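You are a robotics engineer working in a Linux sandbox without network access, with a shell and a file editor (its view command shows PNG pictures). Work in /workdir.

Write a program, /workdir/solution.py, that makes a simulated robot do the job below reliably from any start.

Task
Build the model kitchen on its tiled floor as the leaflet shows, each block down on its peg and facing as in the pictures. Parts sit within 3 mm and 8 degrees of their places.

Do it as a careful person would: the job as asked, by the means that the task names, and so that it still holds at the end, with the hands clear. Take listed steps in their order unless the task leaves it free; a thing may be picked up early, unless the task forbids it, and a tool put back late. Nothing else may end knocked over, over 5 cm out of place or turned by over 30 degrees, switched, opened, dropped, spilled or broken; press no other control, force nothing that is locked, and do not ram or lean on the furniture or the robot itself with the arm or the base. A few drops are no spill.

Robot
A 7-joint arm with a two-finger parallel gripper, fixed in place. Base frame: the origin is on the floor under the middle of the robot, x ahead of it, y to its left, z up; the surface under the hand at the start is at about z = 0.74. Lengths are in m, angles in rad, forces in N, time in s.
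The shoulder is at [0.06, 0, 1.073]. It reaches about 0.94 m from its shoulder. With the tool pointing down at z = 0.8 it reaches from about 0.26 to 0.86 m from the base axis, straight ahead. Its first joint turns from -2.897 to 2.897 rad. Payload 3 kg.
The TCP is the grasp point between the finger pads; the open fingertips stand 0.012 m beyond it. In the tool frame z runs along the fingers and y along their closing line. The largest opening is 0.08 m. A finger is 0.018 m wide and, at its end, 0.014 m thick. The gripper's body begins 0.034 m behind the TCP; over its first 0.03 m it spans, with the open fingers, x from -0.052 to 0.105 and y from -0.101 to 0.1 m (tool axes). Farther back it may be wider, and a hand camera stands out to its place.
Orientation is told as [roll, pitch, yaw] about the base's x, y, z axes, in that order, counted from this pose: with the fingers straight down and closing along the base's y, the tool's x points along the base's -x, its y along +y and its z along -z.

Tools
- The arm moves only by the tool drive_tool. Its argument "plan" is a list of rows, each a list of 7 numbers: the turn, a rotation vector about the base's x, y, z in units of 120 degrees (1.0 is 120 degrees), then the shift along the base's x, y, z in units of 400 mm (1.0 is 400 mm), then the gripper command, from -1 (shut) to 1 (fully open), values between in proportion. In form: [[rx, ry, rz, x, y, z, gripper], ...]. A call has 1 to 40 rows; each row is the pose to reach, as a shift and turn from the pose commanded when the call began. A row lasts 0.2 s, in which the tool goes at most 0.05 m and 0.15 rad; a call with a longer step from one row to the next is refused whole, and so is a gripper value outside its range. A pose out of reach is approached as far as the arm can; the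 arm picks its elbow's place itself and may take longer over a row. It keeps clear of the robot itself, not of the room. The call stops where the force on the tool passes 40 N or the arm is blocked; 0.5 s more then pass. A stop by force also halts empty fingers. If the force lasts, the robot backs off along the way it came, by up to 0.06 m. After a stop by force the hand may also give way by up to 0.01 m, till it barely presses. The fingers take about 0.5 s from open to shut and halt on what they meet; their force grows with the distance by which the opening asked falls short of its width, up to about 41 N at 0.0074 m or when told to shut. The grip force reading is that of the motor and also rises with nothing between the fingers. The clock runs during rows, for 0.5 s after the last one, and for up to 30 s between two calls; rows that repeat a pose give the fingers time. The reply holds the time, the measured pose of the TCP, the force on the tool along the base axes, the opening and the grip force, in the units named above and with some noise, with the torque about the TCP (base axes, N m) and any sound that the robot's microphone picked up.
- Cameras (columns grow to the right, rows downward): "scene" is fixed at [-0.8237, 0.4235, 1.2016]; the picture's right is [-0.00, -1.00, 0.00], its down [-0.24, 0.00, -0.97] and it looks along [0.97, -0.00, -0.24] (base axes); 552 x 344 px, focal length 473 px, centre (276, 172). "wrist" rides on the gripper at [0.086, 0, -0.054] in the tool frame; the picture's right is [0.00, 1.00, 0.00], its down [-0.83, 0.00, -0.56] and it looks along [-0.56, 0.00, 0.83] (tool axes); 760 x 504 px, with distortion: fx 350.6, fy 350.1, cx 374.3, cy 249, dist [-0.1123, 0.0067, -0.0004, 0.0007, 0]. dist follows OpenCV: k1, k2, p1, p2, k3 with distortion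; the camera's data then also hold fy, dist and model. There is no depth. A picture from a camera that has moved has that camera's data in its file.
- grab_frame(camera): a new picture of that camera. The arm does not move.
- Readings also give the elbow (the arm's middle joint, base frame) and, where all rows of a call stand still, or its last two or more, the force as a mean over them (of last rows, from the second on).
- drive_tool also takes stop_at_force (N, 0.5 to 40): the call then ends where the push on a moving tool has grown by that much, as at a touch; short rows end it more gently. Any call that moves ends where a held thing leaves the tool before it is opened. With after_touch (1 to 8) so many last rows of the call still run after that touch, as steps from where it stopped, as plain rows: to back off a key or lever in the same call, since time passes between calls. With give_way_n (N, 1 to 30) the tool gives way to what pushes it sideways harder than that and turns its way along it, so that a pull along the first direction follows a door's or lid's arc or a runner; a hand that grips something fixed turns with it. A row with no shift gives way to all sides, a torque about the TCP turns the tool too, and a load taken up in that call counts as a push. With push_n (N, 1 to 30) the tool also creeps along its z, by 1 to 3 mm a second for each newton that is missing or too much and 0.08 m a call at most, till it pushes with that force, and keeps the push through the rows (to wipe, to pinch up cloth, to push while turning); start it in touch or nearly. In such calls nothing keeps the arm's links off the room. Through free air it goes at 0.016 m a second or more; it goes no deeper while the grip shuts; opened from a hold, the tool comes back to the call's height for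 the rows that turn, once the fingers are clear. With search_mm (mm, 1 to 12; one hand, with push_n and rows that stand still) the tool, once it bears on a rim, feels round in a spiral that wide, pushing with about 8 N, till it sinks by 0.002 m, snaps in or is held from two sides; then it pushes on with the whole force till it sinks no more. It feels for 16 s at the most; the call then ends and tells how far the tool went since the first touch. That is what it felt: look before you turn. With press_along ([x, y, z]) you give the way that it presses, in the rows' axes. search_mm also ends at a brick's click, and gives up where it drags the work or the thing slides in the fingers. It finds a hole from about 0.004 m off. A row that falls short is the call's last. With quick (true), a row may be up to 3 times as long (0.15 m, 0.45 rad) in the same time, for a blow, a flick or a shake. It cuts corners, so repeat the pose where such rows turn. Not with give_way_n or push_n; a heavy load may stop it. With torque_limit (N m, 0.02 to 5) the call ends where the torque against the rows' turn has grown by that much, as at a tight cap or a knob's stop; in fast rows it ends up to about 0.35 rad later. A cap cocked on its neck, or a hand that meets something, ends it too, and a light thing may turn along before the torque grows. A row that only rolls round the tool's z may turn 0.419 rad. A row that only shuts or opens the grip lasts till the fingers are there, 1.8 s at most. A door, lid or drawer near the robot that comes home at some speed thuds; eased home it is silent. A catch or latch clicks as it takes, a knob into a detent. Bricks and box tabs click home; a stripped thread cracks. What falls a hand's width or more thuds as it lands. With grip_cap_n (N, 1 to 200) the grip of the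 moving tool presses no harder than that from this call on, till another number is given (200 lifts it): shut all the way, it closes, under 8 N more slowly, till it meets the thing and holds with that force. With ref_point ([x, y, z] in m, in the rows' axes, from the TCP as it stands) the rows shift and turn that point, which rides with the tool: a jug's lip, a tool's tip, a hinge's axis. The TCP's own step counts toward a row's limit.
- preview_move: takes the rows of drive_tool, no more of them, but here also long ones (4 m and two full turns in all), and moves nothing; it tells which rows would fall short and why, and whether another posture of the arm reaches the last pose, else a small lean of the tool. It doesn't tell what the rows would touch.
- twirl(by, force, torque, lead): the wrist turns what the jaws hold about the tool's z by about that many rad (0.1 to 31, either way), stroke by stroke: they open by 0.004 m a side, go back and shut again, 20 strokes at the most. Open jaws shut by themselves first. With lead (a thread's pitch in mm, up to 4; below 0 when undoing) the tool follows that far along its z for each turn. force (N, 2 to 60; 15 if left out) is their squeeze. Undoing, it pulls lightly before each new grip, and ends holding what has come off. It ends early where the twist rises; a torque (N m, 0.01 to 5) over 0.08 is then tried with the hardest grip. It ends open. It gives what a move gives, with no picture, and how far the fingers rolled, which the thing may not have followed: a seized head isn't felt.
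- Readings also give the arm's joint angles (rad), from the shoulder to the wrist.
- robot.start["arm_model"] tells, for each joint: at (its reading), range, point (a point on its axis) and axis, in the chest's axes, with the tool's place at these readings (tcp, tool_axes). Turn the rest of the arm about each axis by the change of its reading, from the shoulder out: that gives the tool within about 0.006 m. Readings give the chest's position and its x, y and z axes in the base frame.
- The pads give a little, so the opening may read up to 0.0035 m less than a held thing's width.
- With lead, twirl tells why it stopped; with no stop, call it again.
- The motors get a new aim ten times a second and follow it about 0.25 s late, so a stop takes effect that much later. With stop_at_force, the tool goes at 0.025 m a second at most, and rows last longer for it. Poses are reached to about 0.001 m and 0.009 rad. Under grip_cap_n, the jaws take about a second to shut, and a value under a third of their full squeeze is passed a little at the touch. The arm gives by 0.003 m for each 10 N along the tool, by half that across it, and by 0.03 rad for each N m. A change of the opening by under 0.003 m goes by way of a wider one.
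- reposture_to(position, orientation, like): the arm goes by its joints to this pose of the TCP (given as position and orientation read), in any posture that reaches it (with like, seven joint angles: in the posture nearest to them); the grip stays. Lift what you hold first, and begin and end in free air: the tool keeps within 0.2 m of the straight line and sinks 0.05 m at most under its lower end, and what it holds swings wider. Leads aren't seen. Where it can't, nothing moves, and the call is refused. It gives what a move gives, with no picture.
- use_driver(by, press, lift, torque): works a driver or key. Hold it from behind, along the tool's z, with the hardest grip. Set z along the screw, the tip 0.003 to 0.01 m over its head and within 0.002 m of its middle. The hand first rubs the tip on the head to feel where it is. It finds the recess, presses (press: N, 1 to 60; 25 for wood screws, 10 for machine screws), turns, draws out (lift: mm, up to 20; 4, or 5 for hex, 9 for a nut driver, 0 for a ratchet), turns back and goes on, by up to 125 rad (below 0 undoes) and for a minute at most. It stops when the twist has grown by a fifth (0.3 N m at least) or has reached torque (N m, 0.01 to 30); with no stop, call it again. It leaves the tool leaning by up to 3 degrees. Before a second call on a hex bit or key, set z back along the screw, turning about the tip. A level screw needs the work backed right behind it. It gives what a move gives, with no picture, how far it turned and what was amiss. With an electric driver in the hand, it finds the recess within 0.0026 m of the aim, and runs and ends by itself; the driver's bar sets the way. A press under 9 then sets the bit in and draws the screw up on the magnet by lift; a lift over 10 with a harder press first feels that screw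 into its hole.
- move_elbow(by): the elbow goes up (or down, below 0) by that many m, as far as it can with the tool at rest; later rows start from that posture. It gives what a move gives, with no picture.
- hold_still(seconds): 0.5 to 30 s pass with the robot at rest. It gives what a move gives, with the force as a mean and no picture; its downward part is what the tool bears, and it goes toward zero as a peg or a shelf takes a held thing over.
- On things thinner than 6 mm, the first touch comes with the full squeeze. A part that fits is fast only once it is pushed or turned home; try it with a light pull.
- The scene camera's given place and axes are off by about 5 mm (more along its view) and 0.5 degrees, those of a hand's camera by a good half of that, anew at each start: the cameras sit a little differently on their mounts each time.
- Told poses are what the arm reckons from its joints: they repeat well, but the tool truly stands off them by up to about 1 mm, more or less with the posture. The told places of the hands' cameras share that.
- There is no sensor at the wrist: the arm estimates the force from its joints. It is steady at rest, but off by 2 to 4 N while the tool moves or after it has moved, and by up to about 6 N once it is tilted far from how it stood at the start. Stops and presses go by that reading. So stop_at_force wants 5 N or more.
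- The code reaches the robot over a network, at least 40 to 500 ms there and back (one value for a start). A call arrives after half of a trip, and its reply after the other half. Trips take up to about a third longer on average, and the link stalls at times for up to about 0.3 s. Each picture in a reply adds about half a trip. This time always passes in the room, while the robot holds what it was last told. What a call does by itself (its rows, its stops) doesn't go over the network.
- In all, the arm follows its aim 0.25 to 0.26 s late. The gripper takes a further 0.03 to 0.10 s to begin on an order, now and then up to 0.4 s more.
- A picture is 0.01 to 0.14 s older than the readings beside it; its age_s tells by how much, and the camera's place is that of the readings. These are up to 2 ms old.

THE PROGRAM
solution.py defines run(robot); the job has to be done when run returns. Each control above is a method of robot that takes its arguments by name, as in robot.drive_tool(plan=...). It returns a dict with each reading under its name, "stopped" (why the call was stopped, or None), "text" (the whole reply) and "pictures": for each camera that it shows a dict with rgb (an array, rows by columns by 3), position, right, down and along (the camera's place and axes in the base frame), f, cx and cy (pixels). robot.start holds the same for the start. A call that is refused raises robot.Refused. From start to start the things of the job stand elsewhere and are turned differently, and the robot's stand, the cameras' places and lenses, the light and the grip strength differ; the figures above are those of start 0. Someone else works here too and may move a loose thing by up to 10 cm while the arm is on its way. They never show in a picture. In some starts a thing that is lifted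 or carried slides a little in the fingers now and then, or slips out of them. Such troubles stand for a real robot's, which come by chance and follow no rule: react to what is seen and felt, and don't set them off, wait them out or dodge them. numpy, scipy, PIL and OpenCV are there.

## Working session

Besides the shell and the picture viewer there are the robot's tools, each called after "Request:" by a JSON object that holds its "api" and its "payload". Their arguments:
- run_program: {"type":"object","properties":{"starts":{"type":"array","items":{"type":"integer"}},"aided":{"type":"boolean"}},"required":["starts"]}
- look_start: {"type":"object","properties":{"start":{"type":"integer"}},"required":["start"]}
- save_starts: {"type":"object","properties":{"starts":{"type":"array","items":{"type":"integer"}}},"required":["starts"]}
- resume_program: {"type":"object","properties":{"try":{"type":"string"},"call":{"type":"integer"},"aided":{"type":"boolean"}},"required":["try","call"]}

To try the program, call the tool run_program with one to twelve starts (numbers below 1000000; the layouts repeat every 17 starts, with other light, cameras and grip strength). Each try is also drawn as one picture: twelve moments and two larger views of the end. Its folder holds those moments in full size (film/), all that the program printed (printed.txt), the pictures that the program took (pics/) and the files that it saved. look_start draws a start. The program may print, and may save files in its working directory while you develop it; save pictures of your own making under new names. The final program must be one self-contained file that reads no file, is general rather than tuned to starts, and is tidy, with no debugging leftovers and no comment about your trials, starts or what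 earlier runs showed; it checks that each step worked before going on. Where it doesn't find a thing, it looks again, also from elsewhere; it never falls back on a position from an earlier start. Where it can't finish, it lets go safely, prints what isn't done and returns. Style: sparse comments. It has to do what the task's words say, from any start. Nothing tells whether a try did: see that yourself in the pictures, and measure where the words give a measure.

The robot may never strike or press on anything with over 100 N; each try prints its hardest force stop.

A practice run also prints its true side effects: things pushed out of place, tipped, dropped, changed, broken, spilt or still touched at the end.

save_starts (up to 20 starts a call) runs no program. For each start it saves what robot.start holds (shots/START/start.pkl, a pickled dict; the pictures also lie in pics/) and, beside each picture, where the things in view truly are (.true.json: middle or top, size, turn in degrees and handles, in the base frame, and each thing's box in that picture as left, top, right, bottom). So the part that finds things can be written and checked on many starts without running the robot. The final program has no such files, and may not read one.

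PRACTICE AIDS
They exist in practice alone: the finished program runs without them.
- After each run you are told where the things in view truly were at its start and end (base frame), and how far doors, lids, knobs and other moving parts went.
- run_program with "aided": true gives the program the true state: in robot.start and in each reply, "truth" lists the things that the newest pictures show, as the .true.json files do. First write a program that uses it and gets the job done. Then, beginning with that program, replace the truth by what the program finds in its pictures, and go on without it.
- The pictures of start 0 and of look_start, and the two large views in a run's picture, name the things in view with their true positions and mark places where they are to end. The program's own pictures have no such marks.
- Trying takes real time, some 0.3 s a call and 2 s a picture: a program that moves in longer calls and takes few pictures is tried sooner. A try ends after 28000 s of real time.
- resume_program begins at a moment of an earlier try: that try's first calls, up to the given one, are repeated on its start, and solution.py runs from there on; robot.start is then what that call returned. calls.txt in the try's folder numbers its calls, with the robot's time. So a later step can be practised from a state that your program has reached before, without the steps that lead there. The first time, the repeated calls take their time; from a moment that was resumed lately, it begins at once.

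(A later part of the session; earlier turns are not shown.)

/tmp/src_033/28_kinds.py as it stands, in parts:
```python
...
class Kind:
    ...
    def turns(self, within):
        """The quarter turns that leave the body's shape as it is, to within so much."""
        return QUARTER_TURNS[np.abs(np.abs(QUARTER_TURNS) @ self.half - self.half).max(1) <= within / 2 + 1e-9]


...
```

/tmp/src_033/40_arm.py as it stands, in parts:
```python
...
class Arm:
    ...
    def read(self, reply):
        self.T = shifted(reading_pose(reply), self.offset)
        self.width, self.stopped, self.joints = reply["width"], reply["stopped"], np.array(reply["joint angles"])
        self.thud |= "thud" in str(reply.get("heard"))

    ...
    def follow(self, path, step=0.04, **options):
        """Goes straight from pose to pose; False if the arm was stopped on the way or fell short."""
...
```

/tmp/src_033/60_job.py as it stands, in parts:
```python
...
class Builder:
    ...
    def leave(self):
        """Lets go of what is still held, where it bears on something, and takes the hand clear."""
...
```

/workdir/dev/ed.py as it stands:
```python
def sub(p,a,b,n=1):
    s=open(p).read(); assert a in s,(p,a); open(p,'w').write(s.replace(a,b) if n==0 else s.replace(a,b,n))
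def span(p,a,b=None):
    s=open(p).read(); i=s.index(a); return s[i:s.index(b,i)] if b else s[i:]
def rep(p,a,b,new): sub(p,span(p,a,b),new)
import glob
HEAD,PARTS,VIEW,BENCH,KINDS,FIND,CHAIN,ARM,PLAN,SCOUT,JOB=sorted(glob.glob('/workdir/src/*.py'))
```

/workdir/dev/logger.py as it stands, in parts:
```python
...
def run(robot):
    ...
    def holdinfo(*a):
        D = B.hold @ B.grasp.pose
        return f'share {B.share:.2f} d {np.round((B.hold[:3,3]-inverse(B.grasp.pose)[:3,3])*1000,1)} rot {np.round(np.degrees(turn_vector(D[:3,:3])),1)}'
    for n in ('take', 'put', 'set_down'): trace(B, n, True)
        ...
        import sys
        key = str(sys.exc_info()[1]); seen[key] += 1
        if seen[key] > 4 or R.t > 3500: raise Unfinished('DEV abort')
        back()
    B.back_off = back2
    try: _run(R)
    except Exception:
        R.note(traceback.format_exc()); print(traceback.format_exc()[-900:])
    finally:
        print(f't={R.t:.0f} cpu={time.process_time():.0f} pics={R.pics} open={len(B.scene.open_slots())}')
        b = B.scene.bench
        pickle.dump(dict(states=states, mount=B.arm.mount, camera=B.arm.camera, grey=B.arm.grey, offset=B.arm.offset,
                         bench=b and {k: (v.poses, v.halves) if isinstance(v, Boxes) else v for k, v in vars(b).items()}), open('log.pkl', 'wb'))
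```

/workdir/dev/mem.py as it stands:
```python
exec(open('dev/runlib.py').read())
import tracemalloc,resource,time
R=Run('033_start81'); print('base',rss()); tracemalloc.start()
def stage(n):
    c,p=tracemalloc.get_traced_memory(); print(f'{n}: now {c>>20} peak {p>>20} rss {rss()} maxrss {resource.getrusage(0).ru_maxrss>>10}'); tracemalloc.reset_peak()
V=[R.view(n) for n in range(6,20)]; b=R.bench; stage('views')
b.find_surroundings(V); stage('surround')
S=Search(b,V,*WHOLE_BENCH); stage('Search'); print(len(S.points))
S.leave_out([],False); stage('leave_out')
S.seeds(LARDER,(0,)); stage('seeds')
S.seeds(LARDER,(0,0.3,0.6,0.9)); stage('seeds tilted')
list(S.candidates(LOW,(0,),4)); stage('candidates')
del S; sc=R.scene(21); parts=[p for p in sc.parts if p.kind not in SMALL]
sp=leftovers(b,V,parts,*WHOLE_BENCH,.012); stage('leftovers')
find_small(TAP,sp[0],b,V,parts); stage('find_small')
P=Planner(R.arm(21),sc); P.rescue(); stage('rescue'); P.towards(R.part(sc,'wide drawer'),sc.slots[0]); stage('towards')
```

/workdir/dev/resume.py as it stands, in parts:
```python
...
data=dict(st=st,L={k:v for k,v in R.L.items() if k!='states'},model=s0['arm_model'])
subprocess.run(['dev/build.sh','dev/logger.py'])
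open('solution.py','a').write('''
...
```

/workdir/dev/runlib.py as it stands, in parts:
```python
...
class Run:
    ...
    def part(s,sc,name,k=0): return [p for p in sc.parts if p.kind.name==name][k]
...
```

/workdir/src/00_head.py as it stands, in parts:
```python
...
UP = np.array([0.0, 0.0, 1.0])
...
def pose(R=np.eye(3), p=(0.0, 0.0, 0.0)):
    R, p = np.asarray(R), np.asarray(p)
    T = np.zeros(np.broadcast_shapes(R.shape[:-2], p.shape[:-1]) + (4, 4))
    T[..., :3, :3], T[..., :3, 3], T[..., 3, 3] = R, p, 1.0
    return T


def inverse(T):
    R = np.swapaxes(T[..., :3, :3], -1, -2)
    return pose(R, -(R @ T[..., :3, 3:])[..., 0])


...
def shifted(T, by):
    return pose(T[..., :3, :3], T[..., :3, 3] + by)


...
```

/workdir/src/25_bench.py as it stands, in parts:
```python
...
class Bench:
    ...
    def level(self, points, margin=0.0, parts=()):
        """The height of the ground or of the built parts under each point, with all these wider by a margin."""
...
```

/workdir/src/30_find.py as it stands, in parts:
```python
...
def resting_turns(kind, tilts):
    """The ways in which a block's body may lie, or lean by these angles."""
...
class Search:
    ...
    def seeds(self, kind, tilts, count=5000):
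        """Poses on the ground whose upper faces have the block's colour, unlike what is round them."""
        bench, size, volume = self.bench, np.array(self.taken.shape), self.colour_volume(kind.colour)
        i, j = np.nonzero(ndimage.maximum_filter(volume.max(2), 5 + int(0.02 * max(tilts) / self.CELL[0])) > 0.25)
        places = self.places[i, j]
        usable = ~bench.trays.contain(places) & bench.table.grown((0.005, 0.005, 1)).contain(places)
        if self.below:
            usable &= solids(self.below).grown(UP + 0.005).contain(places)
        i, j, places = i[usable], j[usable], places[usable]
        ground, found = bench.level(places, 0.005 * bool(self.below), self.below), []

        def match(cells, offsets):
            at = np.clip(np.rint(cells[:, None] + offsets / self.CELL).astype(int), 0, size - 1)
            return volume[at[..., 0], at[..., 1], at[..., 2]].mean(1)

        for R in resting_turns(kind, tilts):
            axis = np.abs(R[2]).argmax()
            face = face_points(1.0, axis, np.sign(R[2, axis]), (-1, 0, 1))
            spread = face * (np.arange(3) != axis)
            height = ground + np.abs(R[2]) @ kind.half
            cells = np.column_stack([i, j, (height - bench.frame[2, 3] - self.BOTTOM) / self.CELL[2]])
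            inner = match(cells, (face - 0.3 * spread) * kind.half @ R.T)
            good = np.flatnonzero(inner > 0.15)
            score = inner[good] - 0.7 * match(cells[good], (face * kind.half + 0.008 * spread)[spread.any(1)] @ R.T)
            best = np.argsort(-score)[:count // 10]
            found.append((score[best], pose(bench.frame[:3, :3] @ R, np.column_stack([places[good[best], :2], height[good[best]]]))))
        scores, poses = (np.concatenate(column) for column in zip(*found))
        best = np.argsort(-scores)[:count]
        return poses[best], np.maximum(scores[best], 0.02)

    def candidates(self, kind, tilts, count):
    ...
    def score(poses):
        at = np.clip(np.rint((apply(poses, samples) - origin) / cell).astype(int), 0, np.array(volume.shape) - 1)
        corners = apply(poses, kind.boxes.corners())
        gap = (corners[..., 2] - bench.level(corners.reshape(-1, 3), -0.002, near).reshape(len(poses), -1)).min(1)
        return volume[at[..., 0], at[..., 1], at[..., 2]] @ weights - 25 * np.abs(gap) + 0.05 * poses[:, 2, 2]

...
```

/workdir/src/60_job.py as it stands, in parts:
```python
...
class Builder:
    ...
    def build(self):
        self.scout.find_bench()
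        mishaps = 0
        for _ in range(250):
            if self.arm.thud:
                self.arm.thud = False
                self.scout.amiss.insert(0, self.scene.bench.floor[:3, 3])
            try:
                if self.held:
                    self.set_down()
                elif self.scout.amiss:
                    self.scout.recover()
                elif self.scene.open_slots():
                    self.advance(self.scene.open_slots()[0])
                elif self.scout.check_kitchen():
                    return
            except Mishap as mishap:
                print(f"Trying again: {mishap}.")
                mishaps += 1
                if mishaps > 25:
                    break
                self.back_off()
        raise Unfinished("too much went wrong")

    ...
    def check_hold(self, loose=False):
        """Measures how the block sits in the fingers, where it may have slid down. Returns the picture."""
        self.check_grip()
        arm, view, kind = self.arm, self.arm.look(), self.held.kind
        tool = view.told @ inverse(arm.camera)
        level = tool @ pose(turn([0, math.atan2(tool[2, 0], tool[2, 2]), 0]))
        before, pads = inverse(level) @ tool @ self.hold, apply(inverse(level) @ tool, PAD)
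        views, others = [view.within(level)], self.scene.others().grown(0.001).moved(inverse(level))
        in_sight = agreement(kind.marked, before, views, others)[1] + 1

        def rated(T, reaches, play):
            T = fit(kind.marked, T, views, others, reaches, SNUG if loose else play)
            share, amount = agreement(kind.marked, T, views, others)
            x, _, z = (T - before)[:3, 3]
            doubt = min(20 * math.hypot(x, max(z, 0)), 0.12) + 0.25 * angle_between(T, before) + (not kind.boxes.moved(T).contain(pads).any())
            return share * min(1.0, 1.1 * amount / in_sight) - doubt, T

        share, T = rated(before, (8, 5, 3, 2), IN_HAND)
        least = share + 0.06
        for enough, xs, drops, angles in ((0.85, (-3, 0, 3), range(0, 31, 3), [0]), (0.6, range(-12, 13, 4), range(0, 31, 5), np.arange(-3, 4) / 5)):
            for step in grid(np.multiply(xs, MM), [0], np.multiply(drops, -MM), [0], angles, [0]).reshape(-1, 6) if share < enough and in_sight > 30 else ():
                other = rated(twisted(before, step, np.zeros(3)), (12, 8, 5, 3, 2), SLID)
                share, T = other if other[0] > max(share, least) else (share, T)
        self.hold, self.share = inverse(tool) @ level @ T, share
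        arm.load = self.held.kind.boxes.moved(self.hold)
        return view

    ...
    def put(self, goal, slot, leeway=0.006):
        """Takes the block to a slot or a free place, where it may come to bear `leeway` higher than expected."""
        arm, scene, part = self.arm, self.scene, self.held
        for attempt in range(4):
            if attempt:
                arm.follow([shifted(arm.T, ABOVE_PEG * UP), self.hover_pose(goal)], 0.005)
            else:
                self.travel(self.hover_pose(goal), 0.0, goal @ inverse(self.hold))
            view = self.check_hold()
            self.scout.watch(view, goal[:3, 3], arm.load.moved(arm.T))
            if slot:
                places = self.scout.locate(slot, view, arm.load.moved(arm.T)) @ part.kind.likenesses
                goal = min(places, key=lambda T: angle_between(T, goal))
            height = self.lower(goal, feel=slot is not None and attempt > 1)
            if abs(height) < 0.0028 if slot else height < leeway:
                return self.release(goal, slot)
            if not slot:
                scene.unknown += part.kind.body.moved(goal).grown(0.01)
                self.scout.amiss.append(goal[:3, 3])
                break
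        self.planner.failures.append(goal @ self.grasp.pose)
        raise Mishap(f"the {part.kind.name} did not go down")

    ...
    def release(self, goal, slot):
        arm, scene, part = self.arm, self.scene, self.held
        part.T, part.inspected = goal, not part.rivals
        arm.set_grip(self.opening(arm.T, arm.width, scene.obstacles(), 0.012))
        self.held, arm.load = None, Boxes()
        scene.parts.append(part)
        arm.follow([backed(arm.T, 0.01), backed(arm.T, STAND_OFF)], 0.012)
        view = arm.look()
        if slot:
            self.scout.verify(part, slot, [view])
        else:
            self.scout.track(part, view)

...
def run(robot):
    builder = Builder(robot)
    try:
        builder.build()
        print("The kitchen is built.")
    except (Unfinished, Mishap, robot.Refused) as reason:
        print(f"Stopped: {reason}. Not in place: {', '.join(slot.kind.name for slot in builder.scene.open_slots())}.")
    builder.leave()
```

```bash
cd /workdir; python3 - <<'EOF'
exec(open('dev/ed.py').read())
sub(FIND,'''        for R in resting_turns(kind, tilts):
            axis''','''        for n, R in enumerate(turns):
            axis''')
sub(FIND,'''        ground, found = bench.level(places, 0.005 * bool(self.below), self.below), []
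''','''        ground, turns, found = bench.level(places, 0.005 * bool(self.below), self.below), resting_turns(kind, tilts), []
''')
sub(FIND,'''            found.append((score[best], pose(bench.frame[:3, :3] @ R, np.column_stack([places[good[best], :2], height[good[best]]]))))
        scores, poses = (np.concatenate(column) for column in zip(*found))
        best = np.argsort(-scores)[:count]
        return poses[best], np.maximum(scores[best], 0.02)
''','''            found.append((score[best], np.full(len(best), n), np.column_stack([places[good[best], :2], height[good[best]]])))
        scores, turned, centres = (np.concatenate(column) for column in zip(*found))
        best = np.argsort(-scores)[:count]
        return pose(bench.frame[:3, :3] @ turns[turned[best]], centres[best]), np.maximum(scores[best], 0.02)
''')
EOF
python3 dev/mem.py | tail -8; for s in 70 79; do echo == $s; grep -n -B4 -A4 "40 N\|over 40" runs/033_start$s/log.txt | cut -c1-230 | head -30; done
```

```text
leave_out: now 96 peak 131 rss 231 maxrss 231
seeds: now 96 peak 119 rss 232 maxrss 232
seeds tilted: now 96 peak 132 rss 232 maxrss 232
candidates: now 103 peak 133 rss 237 maxrss 237
leftovers: now 63 peak 103 rss 237 maxrss 237
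find_small: now 63 peak 136 rss 266 maxrss 266
rescue: now 65 peak 105 rss 267 maxrss 267
towards: now 66 peak 110 rss 268 maxrss 268
== 70
760-  477 t=1041 cpu=168 n=1  [0.5024, -0.1335, 0.8865] w 0.0257 F [1.5, 1.5, 0.6] q -0.2 0.1 -0.1 2.5 0.0 0.5 -0.3  
761-  478 t=1044 cpu=168 n=13 {'stop_at_force': 8} [0.5022, -0.1341, 0.836] w 0.0257 F [2.3, 1.3, 0.9] q -0.2 0.2 -0.1 2.5 0.1 0.4 -0.3  
762-  479 t=1045 cpu=168 n=2 {'stop_at_force': 8} [0.5025, -0.1336, 0.8328] w 0.0257 F [1.9, 1.9, 0.6] q -0.2 0.2 -0.1 2.5 0.1 0.4 -0.3  
763-  480 t=1047 cpu=168 n=8 {'stop_at_force': 7} [0.5026, -0.134, 0.8281] w 0.0257 F [0.6, 1.5, 1.5] q -0.2 0.2 -0.1 2.5 0.1 0.4 -0.3 stopped in row 5: the force on the tool changed by as much as was asked; th 
764:  481 t=1048 cpu=168 n=1  [0.5024, -0.1338, 0.8281] w 0.0173 F [-0.4, 1.1, 2.2] q -0.2 0.2 -0.1 2.5 0.1 0.4 -0.3 stopped in row 1: the force on the tool passed its limit at 40 N (the readi 
765-  482 t=1049 cpu=168 n=1  [0.5025, -0.1338, 0.8281] w 0.0262 F [0.4, 1.4, -0.4] q -0.2 0.2 -0.1 2.5 0.1 0.4 -0.3  
766-  483 t=1051 cpu=168 n=6  [0.5018, -0.1339, 0.8882] w 0.0262 F [1.8, 1.2, -0.8] q -0.2 0.1 -0.1 2.5 0.0 0.5 -0.3  
767-# !! take the island unit was not gripped as planned
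768-  484 t=1053 cpu=168 n=6 {'stop_at_force': 8} [0.5024, -0.1336, 0.9181] w 0.0262 F [0.6, 0.9, -1.2] q -0.2 0.0 -0.1 2.5 0.0 0.6 -0.3  
== 79
978-  589 t=1213 cpu=203 n=2  [0.3446, 0.4301, 0.8389] w 0.0132 F [1.4, -1.4, -0.6] q 0.9 0.3 0.1 2.3 -0.1 0.5 0.3  
979-  590 t=1214 cpu=203 n=2  [0.3444, 0.4292, 0.8385] w 0.0132 F [1.8, -0.7, 0.0] q 0.9 0.3 0.1 2.4 -0.1 0.5 0.3  
980-  591 t=1217 cpu=203 n=16 {'stop_at_force': 7} [0.3449, 0.43, 0.8287] w 0.0132 F [1.4, -0.2, 1.5] q 0.9 0.3 0.1 2.3 -0.1 0.5 0.3 stopped in row 9: the force on the tool changed by as much as was asked; th 
981-# lower (-30.6,-49.9,26.1 y0.0 t0.4) => -0.0007 (-30.5,-49.4,25.4 y-0.0 t0.6)
982:  592 t=1218 cpu=203 n=1  [0.3447, 0.4292, 0.829] w 0.0283 F [0.8, 0.0, 0.8] q 0.9 0.3 0.1 2.3 -0.1 0.5 0.3 stopped in row 1: the force on the tool passed its limit at 40 N (the readi 
983-  593 t=1220 cpu=203 n=6  [0.3442, 0.4287, 0.8887] w 0.0192 F [1.5, 0.2, -1.5] q 0.8 0.2 0.1 2.4 -0.1 0.6 0.2  
984-  594 pic 153
985-# misfit <island unit (-30.5,-50.0,25.5 y-0.0 t0.0) riv0>  => (-30.4,-49.9,24.8 y0.4 t0.6) 0.7861 0.0011 
986-# inspect <island unit (367.8,198.1,10.9 y-117.3 t0.6) riv1>
```

```bash
cd /workdir; for d in runs/033_start*; do echo == $d; grep -n '!!' $d/log.txt | cut -c1-150; tail -1 $d/printed.txt; done
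```

```text
== runs/033_start68
195:# !! watch the coffee machine is no longer where it was
247:# !! take the low drawer slid too far in the fingers
814:# !! travel the island unit slipped out of the fingers
t=1577 cpu=216 pics=187 open=0
== runs/033_start70
284:# !! travel the splashback slipped out of the fingers
767:# !! take the island unit was not gripped as planned
880:# !! travel the island top slipped out of the fingers
t=1479 cpu=208 pics=178 open=0
== runs/033_start71
t=1434 cpu=237 pics=187 open=0
== runs/033_start72
290:# !! track the splashback is not where it was
835:# !! watch the scale is no longer where it was
910:# !! travel the larder slipped out of the fingers
1045:# !! travel the larder slipped out of the fingers
1091:# !! take the larder slid too far in the fingers
1137:# !! travel the larder slipped out of the fingers
1223:# !! put the larder did not go down
1504:# !! put the tap did not go down
1528:# !! take the tap lies otherwise than it seemed
t=2370 cpu=361 pics=274 open=0
== runs/033_start74
84:# !! travel the wide drawer slipped out of the fingers
464:# !! track the coffee machine is not where it was
583:# !! travel the cupboard slipped out of the fingers
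754:# !! travel the larder slipped out of the fingers
801:# !! take the larder slid too far in the fingers
817:# !! travel the larder slipped out of the fingers
1019:# !! travel the arm did not get where it was sent
t=1804 cpu=224 pics=200 open=0
== runs/033_start76
172:# !! travel the low drawer slipped out of the fingers
t=1412 cpu=217 pics=178 open=0
== runs/033_start77
t=1472 cpu=220 pics=192 open=0
== runs/033_start78
t=1451 cpu=192 pics=175 open=0
== runs/033_start79
219:# !! check_hold the splashback slipped out of the fingers
305:# !! travel the hood slipped out of the fingers
841:# !! travel the island unit slipped out of the fingers
t=1547 cpu=236 pics=196 open=0
== runs/033_start80
t=1233 cpu=183 pics=159 open=0
== runs/033_start81
t=1224 cpu=179 pics=156 open=0
== runs/033_start82
```

```bash
cd /workdir; sed -n 1475,1570p runs/033_start72/log.txt | cut -c1-210
```

```text
# lower (16.7,-66.7,68.1 y-0.6 t0.3) => 0.0067 (16.2,-66.9,74.8 y-0.3 t0.4)
  901 t=2138 cpu=335 n=5  [0.3532, 0.3103, 0.8611] w 0.013 F [2.6, -0.9, 1.6] q 1.1 0.2 -0.1 2.5 -0.9 0.8 -0.6  
  902 pic 249
# check_hold  =>  share 0.54 d [-3.2  0.9 -2.1] rot [-0.1 -6.2 -0. ]
  903 t=2141 cpu=337 n=3 {'stop_at_force': 8} [0.3536, 0.3103, 0.8519] w 0.013 F [1.7, 0.1, 3.3] q 1.1 0.2 -0.1 2.5 -0.9 0.8 -0.6  
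  904 t=2143 cpu=337 n=5 {'stop_at_force': 8} [0.3624, 0.3194, 0.8526] w 0.013 F [1.6, -1.3, 1.4] q 1.1 0.2 -0.1 2.5 -0.9 0.8 -0.6  
  905 t=2145 cpu=337 n=16 {'stop_at_force': 7} [0.3622, 0.3195, 0.8498] w 0.013 F [0.6, -0.2, 3.4] q 1.1 0.2 -0.1 2.5 -0.9 0.8 -0.6 stopped in row 5: the force on the tool changed by as much as was asked; th 
  906 t=2146 cpu=337 n=15 {'stop_at_force': 7} [0.3622, 0.3196, 0.8498] w 0.013 F [0.7, -1.6, 3.1] q 1.1 0.2 -0.1 2.5 -0.9 0.8 -0.6 stopped in row 3: the force on the tool changed by as much as was asked; th 
# lower (16.7,-66.5,68.3 y-0.4 t0.4) => 0.0062 (16.6,-66.2,74.5 y-0.4 t0.4)
  907 t=2148 cpu=337 n=5  [0.3538, 0.311, 0.8611] w 0.013 F [2.0, -0.2, 0.8] q 1.1 0.2 -0.1 2.5 -0.9 0.8 -0.6  
  908 pic 250
# check_hold  =>  share 0.63 d [-4.9  0.9  1.1] rot [-0.1 -3.8 -0. ]
  909 t=2150 cpu=337 n=4 {'stop_at_force': 8} [0.3536, 0.3099, 0.8564] w 0.013 F [2.0, -1.1, 2.6] q 1.0 0.2 -0.1 2.5 -0.9 0.8 -0.7  
  910 t=2152 cpu=337 n=5 {'stop_at_force': 8} [0.3627, 0.3191, 0.8564] w 0.013 F [0.6, -1.3, 0.8] q 1.0 0.2 -0.1 2.5 -0.8 0.8 -0.7  
  911 t=2153 cpu=337 n=2  [0.3626, 0.3192, 0.8566] w 0.013 F [0.7, -1.2, 1.2] q 1.0 0.2 -0.1 2.5 -0.8 0.8 -0.7  
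  912 t=2155 cpu=337 n=17 {'stop_at_force': 7} [0.3619, 0.3197, 0.8499] w 0.013 F [1.7, -0.5, 3.4] q 1.0 0.2 -0.1 2.5 -0.9 0.8 -0.7 stopped in row 7: the force on the tool changed by as much as was asked; th 
  913 t=2156 cpu=338 n=12 {'stop_at_force': 7} [0.3618, 0.3197, 0.8499] w 0.013 F [1.4, -1.3, 4.4] q 1.0 0.2 -0.1 2.5 -0.9 0.8 -0.7 stopped in row 3: the force on the tool changed by as much as was asked; th 
  914 t=2161 cpu=338 n=3 {'push_n': 9, 'search_mm': 4, 'press_along': [0, 0, -1]} [0.3595, 0.3209, 0.8443] w 0.013 F [1.5, -1.1, 3.0] q 1.0 0.2 -0.1 2.5 -0.9 0.8 -0.7 stopped in row 3: it sank and bears again, 
# lower (16.9,-66.4,68.2 y-0.5 t0.3) => -0.0031 (13.8,-67.3,65.2 y-0.6 t0.5)
  915 t=2163 cpu=338 n=6  [0.354, 0.3102, 0.8651] w 0.013 F [1.6, -0.6, 2.3] q 1.0 0.1 -0.1 2.5 -0.8 0.8 -0.7  
  916 pic 251
# check_hold  =>  share 0.57 d [-4.8  0.9  1. ] rot [-0.2 -3.6 -0. ]
  917 t=2167 cpu=340 n=3 {'stop_at_force': 8} [0.3537, 0.3107, 0.8564] w 0.013 F [0.7, 0.0, 3.1] q 1.0 0.2 -0.1 2.5 -0.9 0.8 -0.7  
  918 t=2169 cpu=340 n=4 {'stop_at_force': 8} [0.3626, 0.3191, 0.8562] w 0.013 F [0.4, -0.6, 3.4] q 1.0 0.2 -0.1 2.5 -0.9 0.8 -0.7  
  919 t=2170 cpu=340 n=2  [0.3614, 0.3195, 0.8564] w 0.013 F [1.2, -0.7, 2.6] q 1.0 0.2 -0.1 2.5 -0.9 0.8 -0.7  
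  920 t=2172 cpu=340 n=16 {'stop_at_force': 7} [0.3614, 0.3196, 0.8501] w 0.013 F [0.5, 0.3, 4.2] q 1.0 0.2 -0.1 2.5 -0.9 0.8 -0.7 stopped in row 7: the force on the tool changed by as much as was asked; th 
  921 t=2173 cpu=340 n=12 {'stop_at_force': 7} [0.3613, 0.3196, 0.85] w 0.013 F [0.5, 0.2, 4.3] q 1.0 0.2 -0.1 2.5 -0.9 0.8 -0.7 stopped in row 3: the force on the tool changed by as much as was asked; th 
  922 t=2179 cpu=340 n=3 {'push_n': 9, 'search_mm': 4, 'press_along': [0, 0, -1]} [0.3585, 0.321, 0.8442] w 0.013 F [1.7, 1.1, 3.7] q 1.0 0.2 -0.1 2.5 -0.9 0.8 -0.6 stopped in row 3: it sank and bears again, or
# lower (16.4,-66.5,68.3 y-0.0 t0.5) => -0.0031 (12.9,-67.7,65.2 y0.0 t0.4)
# !! put the tap did not go down
  923 t=2181 cpu=340 n=6 {'stop_at_force': 8} [0.3583, 0.3211, 0.8738] w 0.013 F [0.3, -1.1, 0.7] q 1.0 0.1 -0.0 2.5 -0.8 0.8 -0.7  
# set_down 
  924 pic 252
# check_hold  =>  share 0.65 d [-10.4   0.9   9.5] rot [-0.2 -3.7 -0.1]
# put (230.8,-69.7,-9.1 y-180.0 t0.0) None 0.0150
  925 t=2190 cpu=341 n=35  [0.498, 0.177, 0.8126] w 0.013 F [-0.7, -0.6, 1.7] q 0.5 0.4 -0.2 2.3 0.7 0.8 0.1  
  926 t=2192 cpu=341 n=8  [0.5195, 0.156, 0.7985] w 0.013 F [2.0, -0.5, 2.5] q 0.4 0.5 -0.3 2.1 0.7 1.0 0.4  
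  927 pic 253
# check_hold  =>  share 0.48 d [-12.9   1.1   8.7] rot [-0.1 -4.7 -0.1]
  928 t=2196 cpu=343 n=3 {'stop_at_force': 8} [0.5196, 0.1552, 0.7893] w 0.013 F [1.2, -0.4, 2.8] q 0.4 0.5 -0.2 2.1 0.7 1.0 0.4  
  929 t=2197 cpu=343 n=1 {'stop_at_force': 8} [0.5173, 0.1569, 0.7898] w 0.013 F [1.5, -1.5, 1.0] q 0.4 0.5 -0.2 2.1 0.7 1.0 0.4  
  930 t=2201 cpu=343 n=16 {'stop_at_force': 7} [0.5175, 0.1573, 0.7675] w 0.013 F [0.5, -0.8, 2.8] q 0.4 0.6 -0.2 2.1 0.8 1.0 0.4 stopped in row 16: the force on the tool changed by as much as was asked; t 
# lower (230.8,-69.7,-9.1 y-180.0 t0.0) => -0.0133 (230.5,-69.4,-22.4 y-179.7 t0.3)
  931 t=2202 cpu=343 n=1  [0.5174, 0.1573, 0.7675] w 0.025 F [0.3, -0.7, 2.3] q 0.4 0.6 -0.2 2.1 0.8 1.0 0.4  
  932 t=2204 cpu=343 n=6  [0.5418, 0.1332, 0.8166] w 0.025 F [0.3, -0.4, 1.7] q 0.4 0.5 -0.3 2.1 0.7 1.1 0.4  
  933 pic 254
#     refit (230.1,-70.4,-9.1 y171.5 t0.0) 0.4625
#     refit (230.1,-70.4,-9.1 y171.5 t0.0) 0.4625
# take <tap (230.1,-70.4,-9.1 y171.5 t0.0) riv0> grasp(w14 c0.32 at[ 0.  0. 10.] z[ 0. -0. -1.] x[ 0.  1. -0.])
  934 t=2210 cpu=343 n=23  [0.5143, 0.1605, 0.8258] w 0.036 F [1.5, -0.6, 1.4] q 0.6 0.3 -0.2 2.5 0.1 0.4 -0.4  
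  935 pic 255
#     refit (228.3,-71.1,-9.1 y179.5 t0.0) 0.4742
#     refit (228.4,-70.9,-9.2 y178.9 t0.0) 0.4212
# !! take the tap lies otherwise than it seemed
  936 t=2213 cpu=343 n=6 {'stop_at_force': 8} [0.5141, 0.1607, 0.8562] w 0.036 F [0.8, 0.5, 1.1] q 0.6 0.2 -0.2 2.5 0.1 0.5 -0.4  
# take <tap (228.4,-70.9,-9.2 y178.9 t0.0) riv0> grasp(w14 c0.32 at[ 0.  0. 10.] z[ 0. -0. -1.] x[ 0.  1. -0.])
  937 t=2216 cpu=344 n=7  [0.5126, 0.161, 0.8253] w 0.036 F [1.6, 0.4, 1.1] q 0.5 0.3 -0.2 2.5 0.1 0.4 -0.5  
  938 pic 256
#     refit (228.8,-70.9,-9.1 y-178.1 t0.0) 0.4224
#     refit (228.6,-70.9,-9.2 y178.1 t0.0) 0.4090
# absent <tap (228.6,-70.9,-9.2 y178.1 t0.0) riv0>   => False 0.38 0.26
  939 t=2217 cpu=344 n=1  [0.5128, 0.1619, 0.8209] w 0.036 F [1.2, -0.9, 1.4] q 0.5 0.3 -0.2 2.5 0.1 0.4 -0.5  
  940 t=2220 cpu=344 n=13 {'stop_at_force': 8} [0.513, 0.1607, 0.7696] w 0.036 F [1.3, 0.6, 1.5] q 0.5 0.4 -0.1 2.4 0.2 0.3 -0.6  
  941 t=2221 cpu=344 n=2 {'stop_at_force': 8} [0.5125, 0.1618, 0.766] w 0.036 F [2.5, 0.4, 1.8] q 0.5 0.5 -0.1 2.4 0.2 0.3 -0.6  
  942 t=2222 cpu=344 n=1  [0.5124, 0.1616, 0.766] w 0.0135 F [2.3, 0.5, 1.6] q 0.5 0.5 -0.1 2.4 0.2 0.3 -0.6  
  943 t=2224 cpu=344 n=4  [0.5121, 0.1616, 0.7911] w 0.0135 F [1.1, 0.1, 0.2] q 0.5 0.4 -0.2 2.4 0.2 0.3 -0.6  
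  944 pic 257
# check_hold  =>  share 0.56 d [0.1 0.5 0.1] rot [ 0.   0.3 -0. ]
# put (16.7,-66.0,67.9 y-0.0 t0.0) slot
  945 t=2233 cpu=347 n=26  [0.3866, 0.2926, 0.8961] w 0.0135 F [1.9, 0.0, 1.0] q 0.6 -0.0 0.1 2.6 0.0 0.5 -2.7  
  946 t=2236 cpu=347 n=7  [0.3662, 0.3149, 0.8606] w 0.0135 F [1.1, -0.4, 1.6] q 0.6 0.1 0.2 2.6 -0.0 0.4 -3.1  
  947 pic 258
# check_hold  =>  share 0.60 d [0.1 0.8 0. ] rot [0.1 0.2 0. ]
  948 t=2238 cpu=348 n=3 {'stop_at_force': 8} [0.3662, 0.3149, 0.8525] w 0.0135 F [1.6, -0.7, 0.0] q 0.6 0.1 0.2 2.6 -0.1 0.4 -3.1  
  949 t=2239 cpu=348 n=1 {'stop_at_force': 8} [0.3653, 0.3152, 0.8525] w 0.0135 F [1.3, -0.6, 0.8] q 0.6 0.1 0.2 2.6 -0.1 0.4 -3.1  
  950 t=2240 cpu=348 n=2  [0.3654, 0.3142, 0.8526] w 0.0135 F [1.8, 0.1, 1.2] q 0.6 0.1 0.2 2.6 -0.1 0.4 -3.1  
  951 t=2241 cpu=348 n=2  [0.3652, 0.3142, 0.8518] w 0.0135 F [1.9, 0.5, 1.7] q 0.6 0.1 0.2 2.6 -0.1 0.4 -3.1  
  952 t=2243 cpu=348 n=16 {'stop_at_force': 7} [0.3653, 0.3144, 0.848] w 0.0135 F [0.6, -0.1, 2.6] q 0.6 0.1 0.2 2.6 -0.1 0.4 -3.1 stopped in row 6: the force on the tool changed by as much as was asked; th 
  953 t=2244 cpu=348 n=14 {'stop_at_force': 7} [0.3652, 0.3143, 0.8477] w 0.0135 F [1.3, 0.1, 1.8] q 0.6 0.1 0.2 2.6 -0.1 0.4 -3.1 stopped in row 4: the force on the tool changed by as much as was asked; th 
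# lower (16.8,-66.8,68.3 y-0.3 t0.3) => 0.0044 (16.9,-66.8,72.7 y-0.6 t0.4)
  954 t=2246 cpu=348 n=3  [0.365, 0.3143, 0.8612] w 0.0135 F [1.6, -0.8, 0.9] q 0.6 0.1 0.2 2.6 -0.0 0.4 -3.1  
  955 pic 259
# check_hold  =>  share 0.63 d [-0.1  1.   0.2] rot [ 0.1 -0.3 -0. ]
  956 t=2248 cpu=348 n=3 {'stop_at_force': 8} [0.3651, 0.3144, 0.8529] w 0.0135 F [1.0, -0.5, 2.5] q 0.6 0.1 0.2 2.6 -0.1 0.4 -3.1  
  957 t=2248 cpu=348 n=1 {'stop_at_force': 8} [0.365, 0.3143, 0.8531] w 0.0135 F [1.0, -0.5, 2.4] q 0.6 0.1 0.2 2.6 -0.1 0.4 -3.1  
  958 t=2250 cpu=348 n=2  [0.3658, 0.3141, 0.852] w 0.0135 F [0.8, -0.8, 2.7] q 0.6 0.1 0.2 2.6 -0.1 0.4 -3.1  
  959 t=2251 cpu=348 n=16 {'stop_at_force': 7} [0.3658, 0.3142, 0.8482] w 0.0135 F [1.4, -0.5, 2.0] q 0.6 0.1 0.2 2.6 -0.1 0.4 -3.1 stopped in row 5: the force on the tool changed by as much as was asked; th 
  960 t=2253 cpu=348 n=13 {'stop_at_force': 7} [0.3657, 0.3141, 0.848] w 0.0135 F [0.8, 0.0, 2.2] q 0.6 0.1 0.2 2.6 -0.1 0.4 -3.1 stopped in row 4: the force on the tool changed by as much as was asked; th 
# lower (17.4,-66.4,68.5 y-0.1 t0.2) => 0.0043 (17.5,-66.7,72.8 y-0.1 t0.2)
  961 t=2254 cpu=348 n=3  [0.3664, 0.3149, 0.8616] w 0.0135 F [0.7, 0.3, -0.3] q 0.6 0.1 0.2 2.6 -0.0 0.4 -3.1  
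  962 pic 260
# check_hold  =>  share 0.59 d [-0.2  0.9  0.3] rot [ 0.1 -0.4 -0. ]
  963 t=2259 cpu=351 n=3 {'stop_at_force': 8} [0.3666, 0.3149, 0.8519] w 0.0135 F [2.0, -1.5, 1.2] q 0.6 0.1 0.2 2.6 -0.1 0.4 -3.1  
  964 t=2260 cpu=351 n=1 {'stop_at_force': 8} [0.365, 0.3141, 0.8533] w 0.0135 F [2.0, -1.4, 0.6] q 0.6 0.1 0.2 2.6 -0.1 0.4 -3.1  
  965 t=2261 cpu=351 n=2  [0.3664, 0.3152, 0.8523] w 0.0135 F [0.9, -0.3, 0.9] q 0.6 0.1 0.2 2.6 -0.1 0.4 -3.1  
  966 t=2262 cpu=351 n=2  [0.3651, 0.3153, 0.8521] w 0.0135 F [1.3, -0.3, 0.7] q 0.6 0.1 0.2 2.6 -0.1 0.4 -3.1  
```

```bash
cd /workdir; sed -n 1005,1030p runs/033_start74/log.txt | cut -c1-230; echo; sed -n 155,215p runs/033_start76/log.txt | cut -c1-230
```

```text
  594 t=1490 cpu=196 n=15  [0.8329, 0.0682, 0.836] w 0.0719 F [-0.9, 0.6, 1.1] q 0.3 1.1 -0.4 1.0 0.4 1.2 0.7  
  595 pic 168
#     refit (-469.5,-114.5,6.5 y-86.8 t19.1) 0.7496
#     refit (-469.1,-114.4,6.9 y-86.9 t18.2) 0.7164
  596 t=1492 cpu=197 n=1  [0.8338, 0.0681, 0.8304] w 0.0719 F [-1.5, 0.5, 1.0] q 0.3 1.1 -0.4 1.0 0.4 1.2 0.7  
  597 t=1496 cpu=197 n=13 {'stop_at_force': 8} [0.8313, 0.0704, 0.779] w 0.0719 F [-1.5, 0.6, 1.6] q 0.3 1.2 -0.3 0.9 0.4 1.1 0.7  
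  598 t=1497 cpu=197 n=2 {'stop_at_force': 8} [0.8317, 0.0706, 0.7758] w 0.0719 F [-1.5, 0.7, 1.7] q 0.3 1.2 -0.3 0.9 0.4 1.1 0.7  
  599 t=1499 cpu=197 n=1  [0.8319, 0.0705, 0.7761] w 0.0498 F [-1.4, 0.7, 1.8] q 0.3 1.2 -0.3 0.9 0.4 1.1 0.7  
  600 t=1501 cpu=197 n=4  [0.8314, 0.0704, 0.8004] w 0.0498 F [-1.6, -1.4, -0.8] q 0.3 1.2 -0.3 1.0 0.4 1.1 0.7  
  601 pic 169
# creep [0.2 0.2 0.7]
# check_hold  =>  share 0.71 d [-0.7  0.3  0.8] rot [ 0.2  0.1 -0.1]
# put (-301.9,-34.1,10.5 y30.0 t0.0) None
  602 t=1508 cpu=197 n=25  [0.6599, 0.1314, 0.8094] w 0.0492 F [4.4, -1.9, 20.3] q -0.0 0.6 0.2 2.0 0.3 0.4 -1.4  
# !! travel the arm did not get where it was sent
  603 t=1510 cpu=197 n=6 {'stop_at_force': 8} [0.6561, 0.1314, 0.8278] w 0.0492 F [-1.1, -0.2, 0.8] q -0.0 0.5 0.2 2.1 0.3 0.5 -1.4  
  604 t=1512 cpu=197 n=3 {'stop_at_force': 8} [0.6604, 0.1318, 0.8397] w 0.0492 F [-0.7, -0.6, 1.4] q -0.0 0.5 0.2 2.1 0.3 0.5 -1.4  
# set_down 
  605 pic 170
# check_hold  =>  share 0.38 d [13.6  0.3 21.8] rot [ 0.3  7.8 -0.1]
# put (-311.9,-34.1,10.5 y60.0 t0.0) None 0.0150
  606 t=1522 cpu=203 n=12  [0.6628, 0.1286, 0.8222] w 0.0492 F [-1.6, -0.2, 0.8] q -0.2 0.6 0.4 1.9 0.3 0.7 -1.9  
  607 pic 171
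# check_hold  =>  share 0.53 d [13.7  0.3 21.9] rot [ 0.5  7.7 -0.2]
  608 t=1529 cpu=207 n=3 {'stop_at_force': 8} [0.6626, 0.1286, 0.813] w 0.0492 F [-0.7, -0.9, 1.5] q -0.2 0.7 0.4 1.9 0.3 0.7 -1.9  
  609 t=1530 cpu=207 n=1 {'stop_at_force': 8} [0.6637, 0.1293, 0.8134] w 0.0492 F [-0.5, -1.2, 1.6] q -0.2 0.7 0.4 1.9 0.3 0.7 -1.9  

  98 t=252 cpu=104 n=0 {'by': 0.3} [0.3118, 0.5325, 0.8276] w 0.0799 F [-0.4, -0.6, -3.5] q 1.6 0.5 -0.5 2.2 -0.9 0.1 1.7  
  99 t=259 cpu=104 n=29  [0.3344, 0.5486, 0.8301] w 0.0619 F [-0.7, 0.1, -1.8] q 0.6 0.6 0.5 2.0 -0.7 0.5 -1.5  
  100 t=263 cpu=104 n=16  [0.3456, 0.5568, 0.8307] w 0.0619 F [0.4, -0.7, -2.5] q 0.4 0.8 0.8 1.9 -0.7 0.8 -2.9  
  101 pic 34
#     refit (-212.8,130.2,1.7 y-61.3 t0.0) 0.8339
#     refit (-212.8,130.2,1.7 y-61.2 t0.0) 0.7611
  102 t=264 cpu=104 n=1  [0.3458, 0.5567, 0.8248] w 0.0619 F [0.5, 0.2, -2.1] q 0.4 0.8 0.8 1.9 -0.8 0.8 -2.9  
  103 t=268 cpu=104 n=13 {'stop_at_force': 8} [0.3461, 0.5567, 0.7747] w 0.0619 F [0.6, -1.0, -1.5] q 0.4 0.9 0.7 1.8 -0.8 0.7 -2.8  
  104 t=269 cpu=104 n=3 {'stop_at_force': 8} [0.3459, 0.5575, 0.7705] w 0.0619 F [0.3, -0.3, -0.5] q 0.4 0.9 0.7 1.8 -0.8 0.7 -2.8  
  105 t=270 cpu=104 n=1  [0.346, 0.5574, 0.7705] w 0.0398 F [0.8, 0.2, -0.7] q 0.4 0.9 0.7 1.8 -0.8 0.7 -2.8  
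  106 t=272 cpu=104 n=4  [0.3462, 0.5574, 0.7958] w 0.0398 F [0.3, -0.4, -4.4] q 0.4 0.8 0.7 1.9 -0.8 0.8 -2.9  
  107 pic 35
# check_hold  =>  share 0.74 d [-1.3  0.2 -0.2] rot [0.  0.6 0. ]
# put (-36.5,62.0,16.5 y-0.0 t0.0) slot
  108 t=274 cpu=105 n=0 {'by': 0.3} [0.346, 0.5578, 0.7959] w 0.0398 F [-0.3, -0.7, -2.5] q 1.1 0.6 0.0 1.9 -0.0 0.6 -3.3  
  109 t=280 cpu=105 n=26  [0.3752, 0.4706, 0.8088] w 0.0394 F [-0.4, 1.6, -1.1] q 1.5 0.6 -0.5 2.1 0.5 0.6 -1.1  
  110 t=286 cpu=105 n=25  [0.3955, 0.4022, 0.8125] w 0.0102 F [-13.0, 21.4, 22.3] q 1.9 0.7 -1.0 2.2 1.0 0.7 1.0  
# !! travel the low drawer slipped out of the fingers
  111 t=287 cpu=105 n=6 {'stop_at_force': 8} [0.3991, 0.3928, 0.8117] w 0.0 F [-0.4, -0.3, -1.1] q 1.9 0.7 -1.0 2.2 1.0 0.7 1.0 stopped in row 3: the held thing left the tool; the commanded pose is now t 
  112 t=289 cpu=105 n=7 {'stop_at_force': 8} [0.3958, 0.4021, 0.8419] w 0.0 F [-0.5, -0.5, -2.7] q 1.9 0.6 -1.0 2.3 0.9 0.7 1.0  
# recover 
  113 t=291 cpu=105 n=3  [0.3954, 0.4017, 0.9334] w 0.0 F [-0.1, 1.0, -2.4] q 2.2 0.5 -1.3 2.3 0.7 0.8 1.2  
  114 t=292 cpu=105 n=0 {'by': 0.3} [0.3956, 0.4019, 0.9329] w 0.0 F [-0.2, -0.5, -2.3] q 1.7 0.2 -0.8 2.3 0.2 0.7 1.5  
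  115 t=296 cpu=105 n=12  [0.3589, 0.4669, 0.9844] w 0.0799 F [0.7, -0.3, -3.1] q 1.6 0.3 -0.7 1.9 0.3 1.3 1.1  
  116 pic 36
  117 t=300 cpu=105 n=16  [0.3293, 0.3779, 0.9838] w 0.0799 F [0.5, 1.3, 0.0] q 1.6 -0.0 -0.6 2.3 -0.2 1.1 0.4  
  118 pic 37
  119 t=303 cpu=105 n=10  [0.3914, 0.3168, 0.9834] w 0.0799 F [-0.7, 1.4, -1.6] q 1.5 -0.1 -0.8 2.3 0.1 1.0 -0.2  
  120 pic 38
  121 t=307 cpu=105 n=16  [0.4788, 0.3474, 0.9843] w 0.0799 F [0.4, 0.0, -1.2] q 1.4 0.3 -0.7 1.9 0.1 1.2 -1.3  
  122 pic 39
  123 t=312 cpu=106 n=20  [0.468, 0.4554, 0.949] w 0.0799 F [0.4, -0.4, -0.7] q 1.1 1.1 -0.6 0.8 0.5 2.2 -0.2  
  124 pic 40
# update  [-0.30144154 -0.21348085] [0.17855846 0.26651915] => None missing []
# <larder (271.8,109.6,59.0 y-5.3 t0.2) riv0>
# <larder (269.6,-14.6,58.8 y-108.0 t0.1) riv0>
# <fridge (406.4,-33.0,59.0 y55.5 t0.1) riv3>
# <cupboard (-219.2,-85.6,7.4 y-169.5 t0.3) riv10>
# <splashback (-321.9,-162.0,-17.7 y-159.2 t89.4) riv2>
# <coffee machine (-501.2,179.5,10.0 y-61.6 t0.6) riv1>
# <cupboard (-414.1,243.4,-2.8 y-26.4 t0.8) riv13>
# <low drawer (-149.4,-144.7,-8.3 y92.0 t0.6) riv3>
# <oven (-533.3,97.6,-4.9 y-78.1 t89.9) riv2>
# <hob (-264.7,-8.2,-9.6 y-12.6 t0.1) riv0>
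# <island unit (361.6,54.6,10.7 y135.4 t0.4) riv1>
# <island unit (365.4,158.8,10.8 y-22.7 t0.5) riv1>
# <hood (-490.0,37.5,-0.9 y-166.4 t11.1) riv1>
# <island unit (323.7,-96.7,10.6 y-12.9 t0.6) riv3>
# <scale (52.6,-133.8,-19.2 y-156.9 t0.6) riv6>
# <tap (449.4,153.9,-18.4 y82.8 t0.3) riv23>
# <island top (-339.2,96.2,-9.5 y122.5 t0.0) riv0>
# <low drawer (-62.5,88.9,18.2 y64.0 t11.0) riv3>
# inspect <low drawer (-62.5,88.9,18.2 y64.0 t11.0) riv3>
  125 t=331 cpu=118 n=25  [0.4112, 0.4013, 0.8497] w 0.0799 F [0.9, -0.5, -0.7] q 2.1 0.8 -1.1 2.3 0.8 0.6 0.8  
  126 pic 41
#     refit (-61.7,89.1,18.0 y64.0 t11.1) 0.8348
#     refit (-62.2,88.9,18.3 y63.8 t11.3) 0.8567
#     orient low drawer [-0.   1.6  3.8 11.7 69. ]
  127 t=333 cpu=118 n=0 {'by': 0.3} [0.4113, 0.4016, 0.8498] w 0.0799 F [0.9, -0.3, -1.8] q 1.4 0.4 -0.5 2.3 -0.4 0.4 1.7  
  128 t=340 cpu=118 n=32  [0.4829, 0.3718, 0.8603] w 0.0799 F [-1.1, 0.3, -1.9] q 0.3 0.5 0.4 2.0 0.2 0.9 -1.8  
  129 t=343 cpu=118 n=8  [0.495, 0.3676, 0.8616] w 0.0799 F [-0.4, -0.1, -2.8] q 0.2 0.6 0.5 1.9 0.2 1.0 -2.3  
```

```bash
cd /workdir; python3 - <<'EOF'
exec(open('dev/ed.py').read())
sub(JOB,'self.hold, self.share = inverse(tool) @ level @ T, share','self.hold = inverse(tool) @ level @ T')
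sub('dev/logger.py',"f'share {B.share:.2f} d ","f'd ")
sub(JOB,'''                self.scout.amiss.append(goal[:3, 3])
                break
''','''                self.scout.amiss.append(goal[:3, 3])
            if not slot or height < -0.008:
                break
''')
sub(JOB,'''        part.T, part.inspected = goal, not part.rivals
''','''        part.T, part.inspected = goal, not part.rivals
        if self.grasp.by_peg:
            arm.follow([shifted(arm.T, 0.0007 * UP)])
''')
sub(JOB,'''            except Mishap as mishap:
''','''            except (Mishap, self.arm.robot.Refused) as mishap:
''')
sub(JOB,'''    builder.leave()
''','''    finally:
        builder.leave()
''')
EOF
cat dev/all.sh; cat dev/det.py; awk 'length>130{print FILENAME": "FNR": "length}' src/*.py | wc -l; awk 'length>120' src/*.py | wc -l
```

```text
#!/bin/bash
cd /workdir; (python3 $1 17 19 21 23 25 27 29 31 33 > /tmp/o1 2>&1 &  python3 $1 18 20 22 24 26 28 30 32 >/tmp/o2 2>&1; wait); sort -s -n -k1,1 /tmp/o1 /tmp/o2
exec(open('dev/lib.py').read())
KINDS={s.kind.name:s.kind for s in leaflet_steps()}
def bench_of(s):
    L=survey(s); V=L['views']; g=floor_grey(V[:4],L['floor'])
    for v in V: v.grey=g
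    b=Bench(V[:4],L['floor'],np.array([.06,0,1.07])); b.find_leaflet(V[3:5]); b.find_surroundings(V)
    return b,V
def true_err(s,part):
    c=part.boxes.corners(); l=apply(inverse(part.T),c); mid=apply(part.T,(l.min(0)+l.max(0))/2)
    return min([np.linalg.norm(np.array(t['centre'])-part.centre) for t in truth(s) if kind_of(t)==part.kind.name]+[1])
def draw(v,parts):
    im=v.rgb.copy()
    for p in parts:
        for q in v.project(apply(p.T,p.kind.outline.points[p.kind.outline.visible(v,p.T)[0]])): cv2.circle(im,(int(q[0]+.5),int(q[1]+.5)),0,(255,0,0),-1)
    return im
if __name__=='__main__':
  for s in map(int,sys.argv[1:]):
    t0=time.time(); b,V=bench_of(s)
    S=Search(b,V,(-.72,-.24),(.78,.42))
    kinds=[x.kind for x in leaflet_steps() if x.kind not in (TAP,SCALE)]
    F=S.find(kinds,[])
    for p in F: kinds.remove(p.kind)
    print(s,f'{time.time()-t0:.0f}s trays',len(b.trays),'missing',[k.name for k in kinds],' '.join(f'{p.kind.name[:3]}{rate(p,V,solids([q for q in F if q is not p]))*100:.0f}/{p.colour*100:.0f}'+('!' if true_err(s,p)>.01 and p.kind is not ISLAND_TOP else '') for p in F),flush=True)
    pickle.dump([(p.kind.name,p.T) for p in F],open(f'/tmp/det{s}.pkl','wb'))
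44
123
```

```bash
cd /workdir; (time dev/all.sh dev/det.py) 2>&1 | cut -c1-200 | tail -40
```

```text
Traceback (most recent call last):
  File "/workdir/dev/det.py", line 23, in <module>
    print(s,f'{time.time()-t0:.0f}s trays',len(b.trays),'missing',[k.name for k in kinds],' '.join(f'{p.kind.name[:3]}{rate(p,V,solids([q for q in F if q is not p]))*100:.0f}/{p.colour*100:.0f}'+('!' 
                                                                                          ~~~~~~~~^^^^^^^^^^^^^^^^^^^^^^^^^^^^^^^^^^^^^^^^^^^^^^^^^^^^^^^^^^^^^^^^^^^^^^^^^^^^^^^^^^^^^^^^^^^^^^^^^^^^^^
  File "/workdir/dev/det.py", line 23, in <genexpr>
    print(s,f'{time.time()-t0:.0f}s trays',len(b.trays),'missing',[k.name for k in kinds],' '.join(f'{p.kind.name[:3]}{rate(p,V,solids([q for q in F if q is not p]))*100:.0f}/{p.colour*100:.0f}'+('!' 
                                                                                                                                                                                ^^^^^^^^
AttributeError: 'Part' object has no attribute 'colour'
Traceback (most recent call last):
  File "/workdir/dev/det.py", line 23, in <module>
    print(s,f'{time.time()-t0:.0f}s trays',len(b.trays),'missing',[k.name for k in kinds],' '.join(f'{p.kind.name[:3]}{rate(p,V,solids([q for q in F if q is not p]))*100:.0f}/{p.colour*100:.0f}'+('!' 
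                                                                                          ~~~~~~~~^^^^^^^^^^^^^^^^^^^^^^^^^^^^^^^^^^^^^^^^^^^^^^^^^^^^^^^^^^^^^^^^^^^^^^^^^^^^^^^^^^^^^^^^^^^^^^^^^^^^^^
  File "/workdir/dev/det.py", line 23, in <genexpr>
    print(s,f'{time.time()-t0:.0f}s trays',len(b.trays),'missing',[k.name for k in kinds],' '.join(f'{p.kind.name[:3]}{rate(p,V,solids([q for q in F if q is not p]))*100:.0f}/{p.colour*100:.0f}'+('!' 
                                                                                                                                                                                ^^^^^^^^
AttributeError: 'Part' object has no attribute 'colour'

real	0m23.772s
user	0m45.803s
sys	0m0.594s
```

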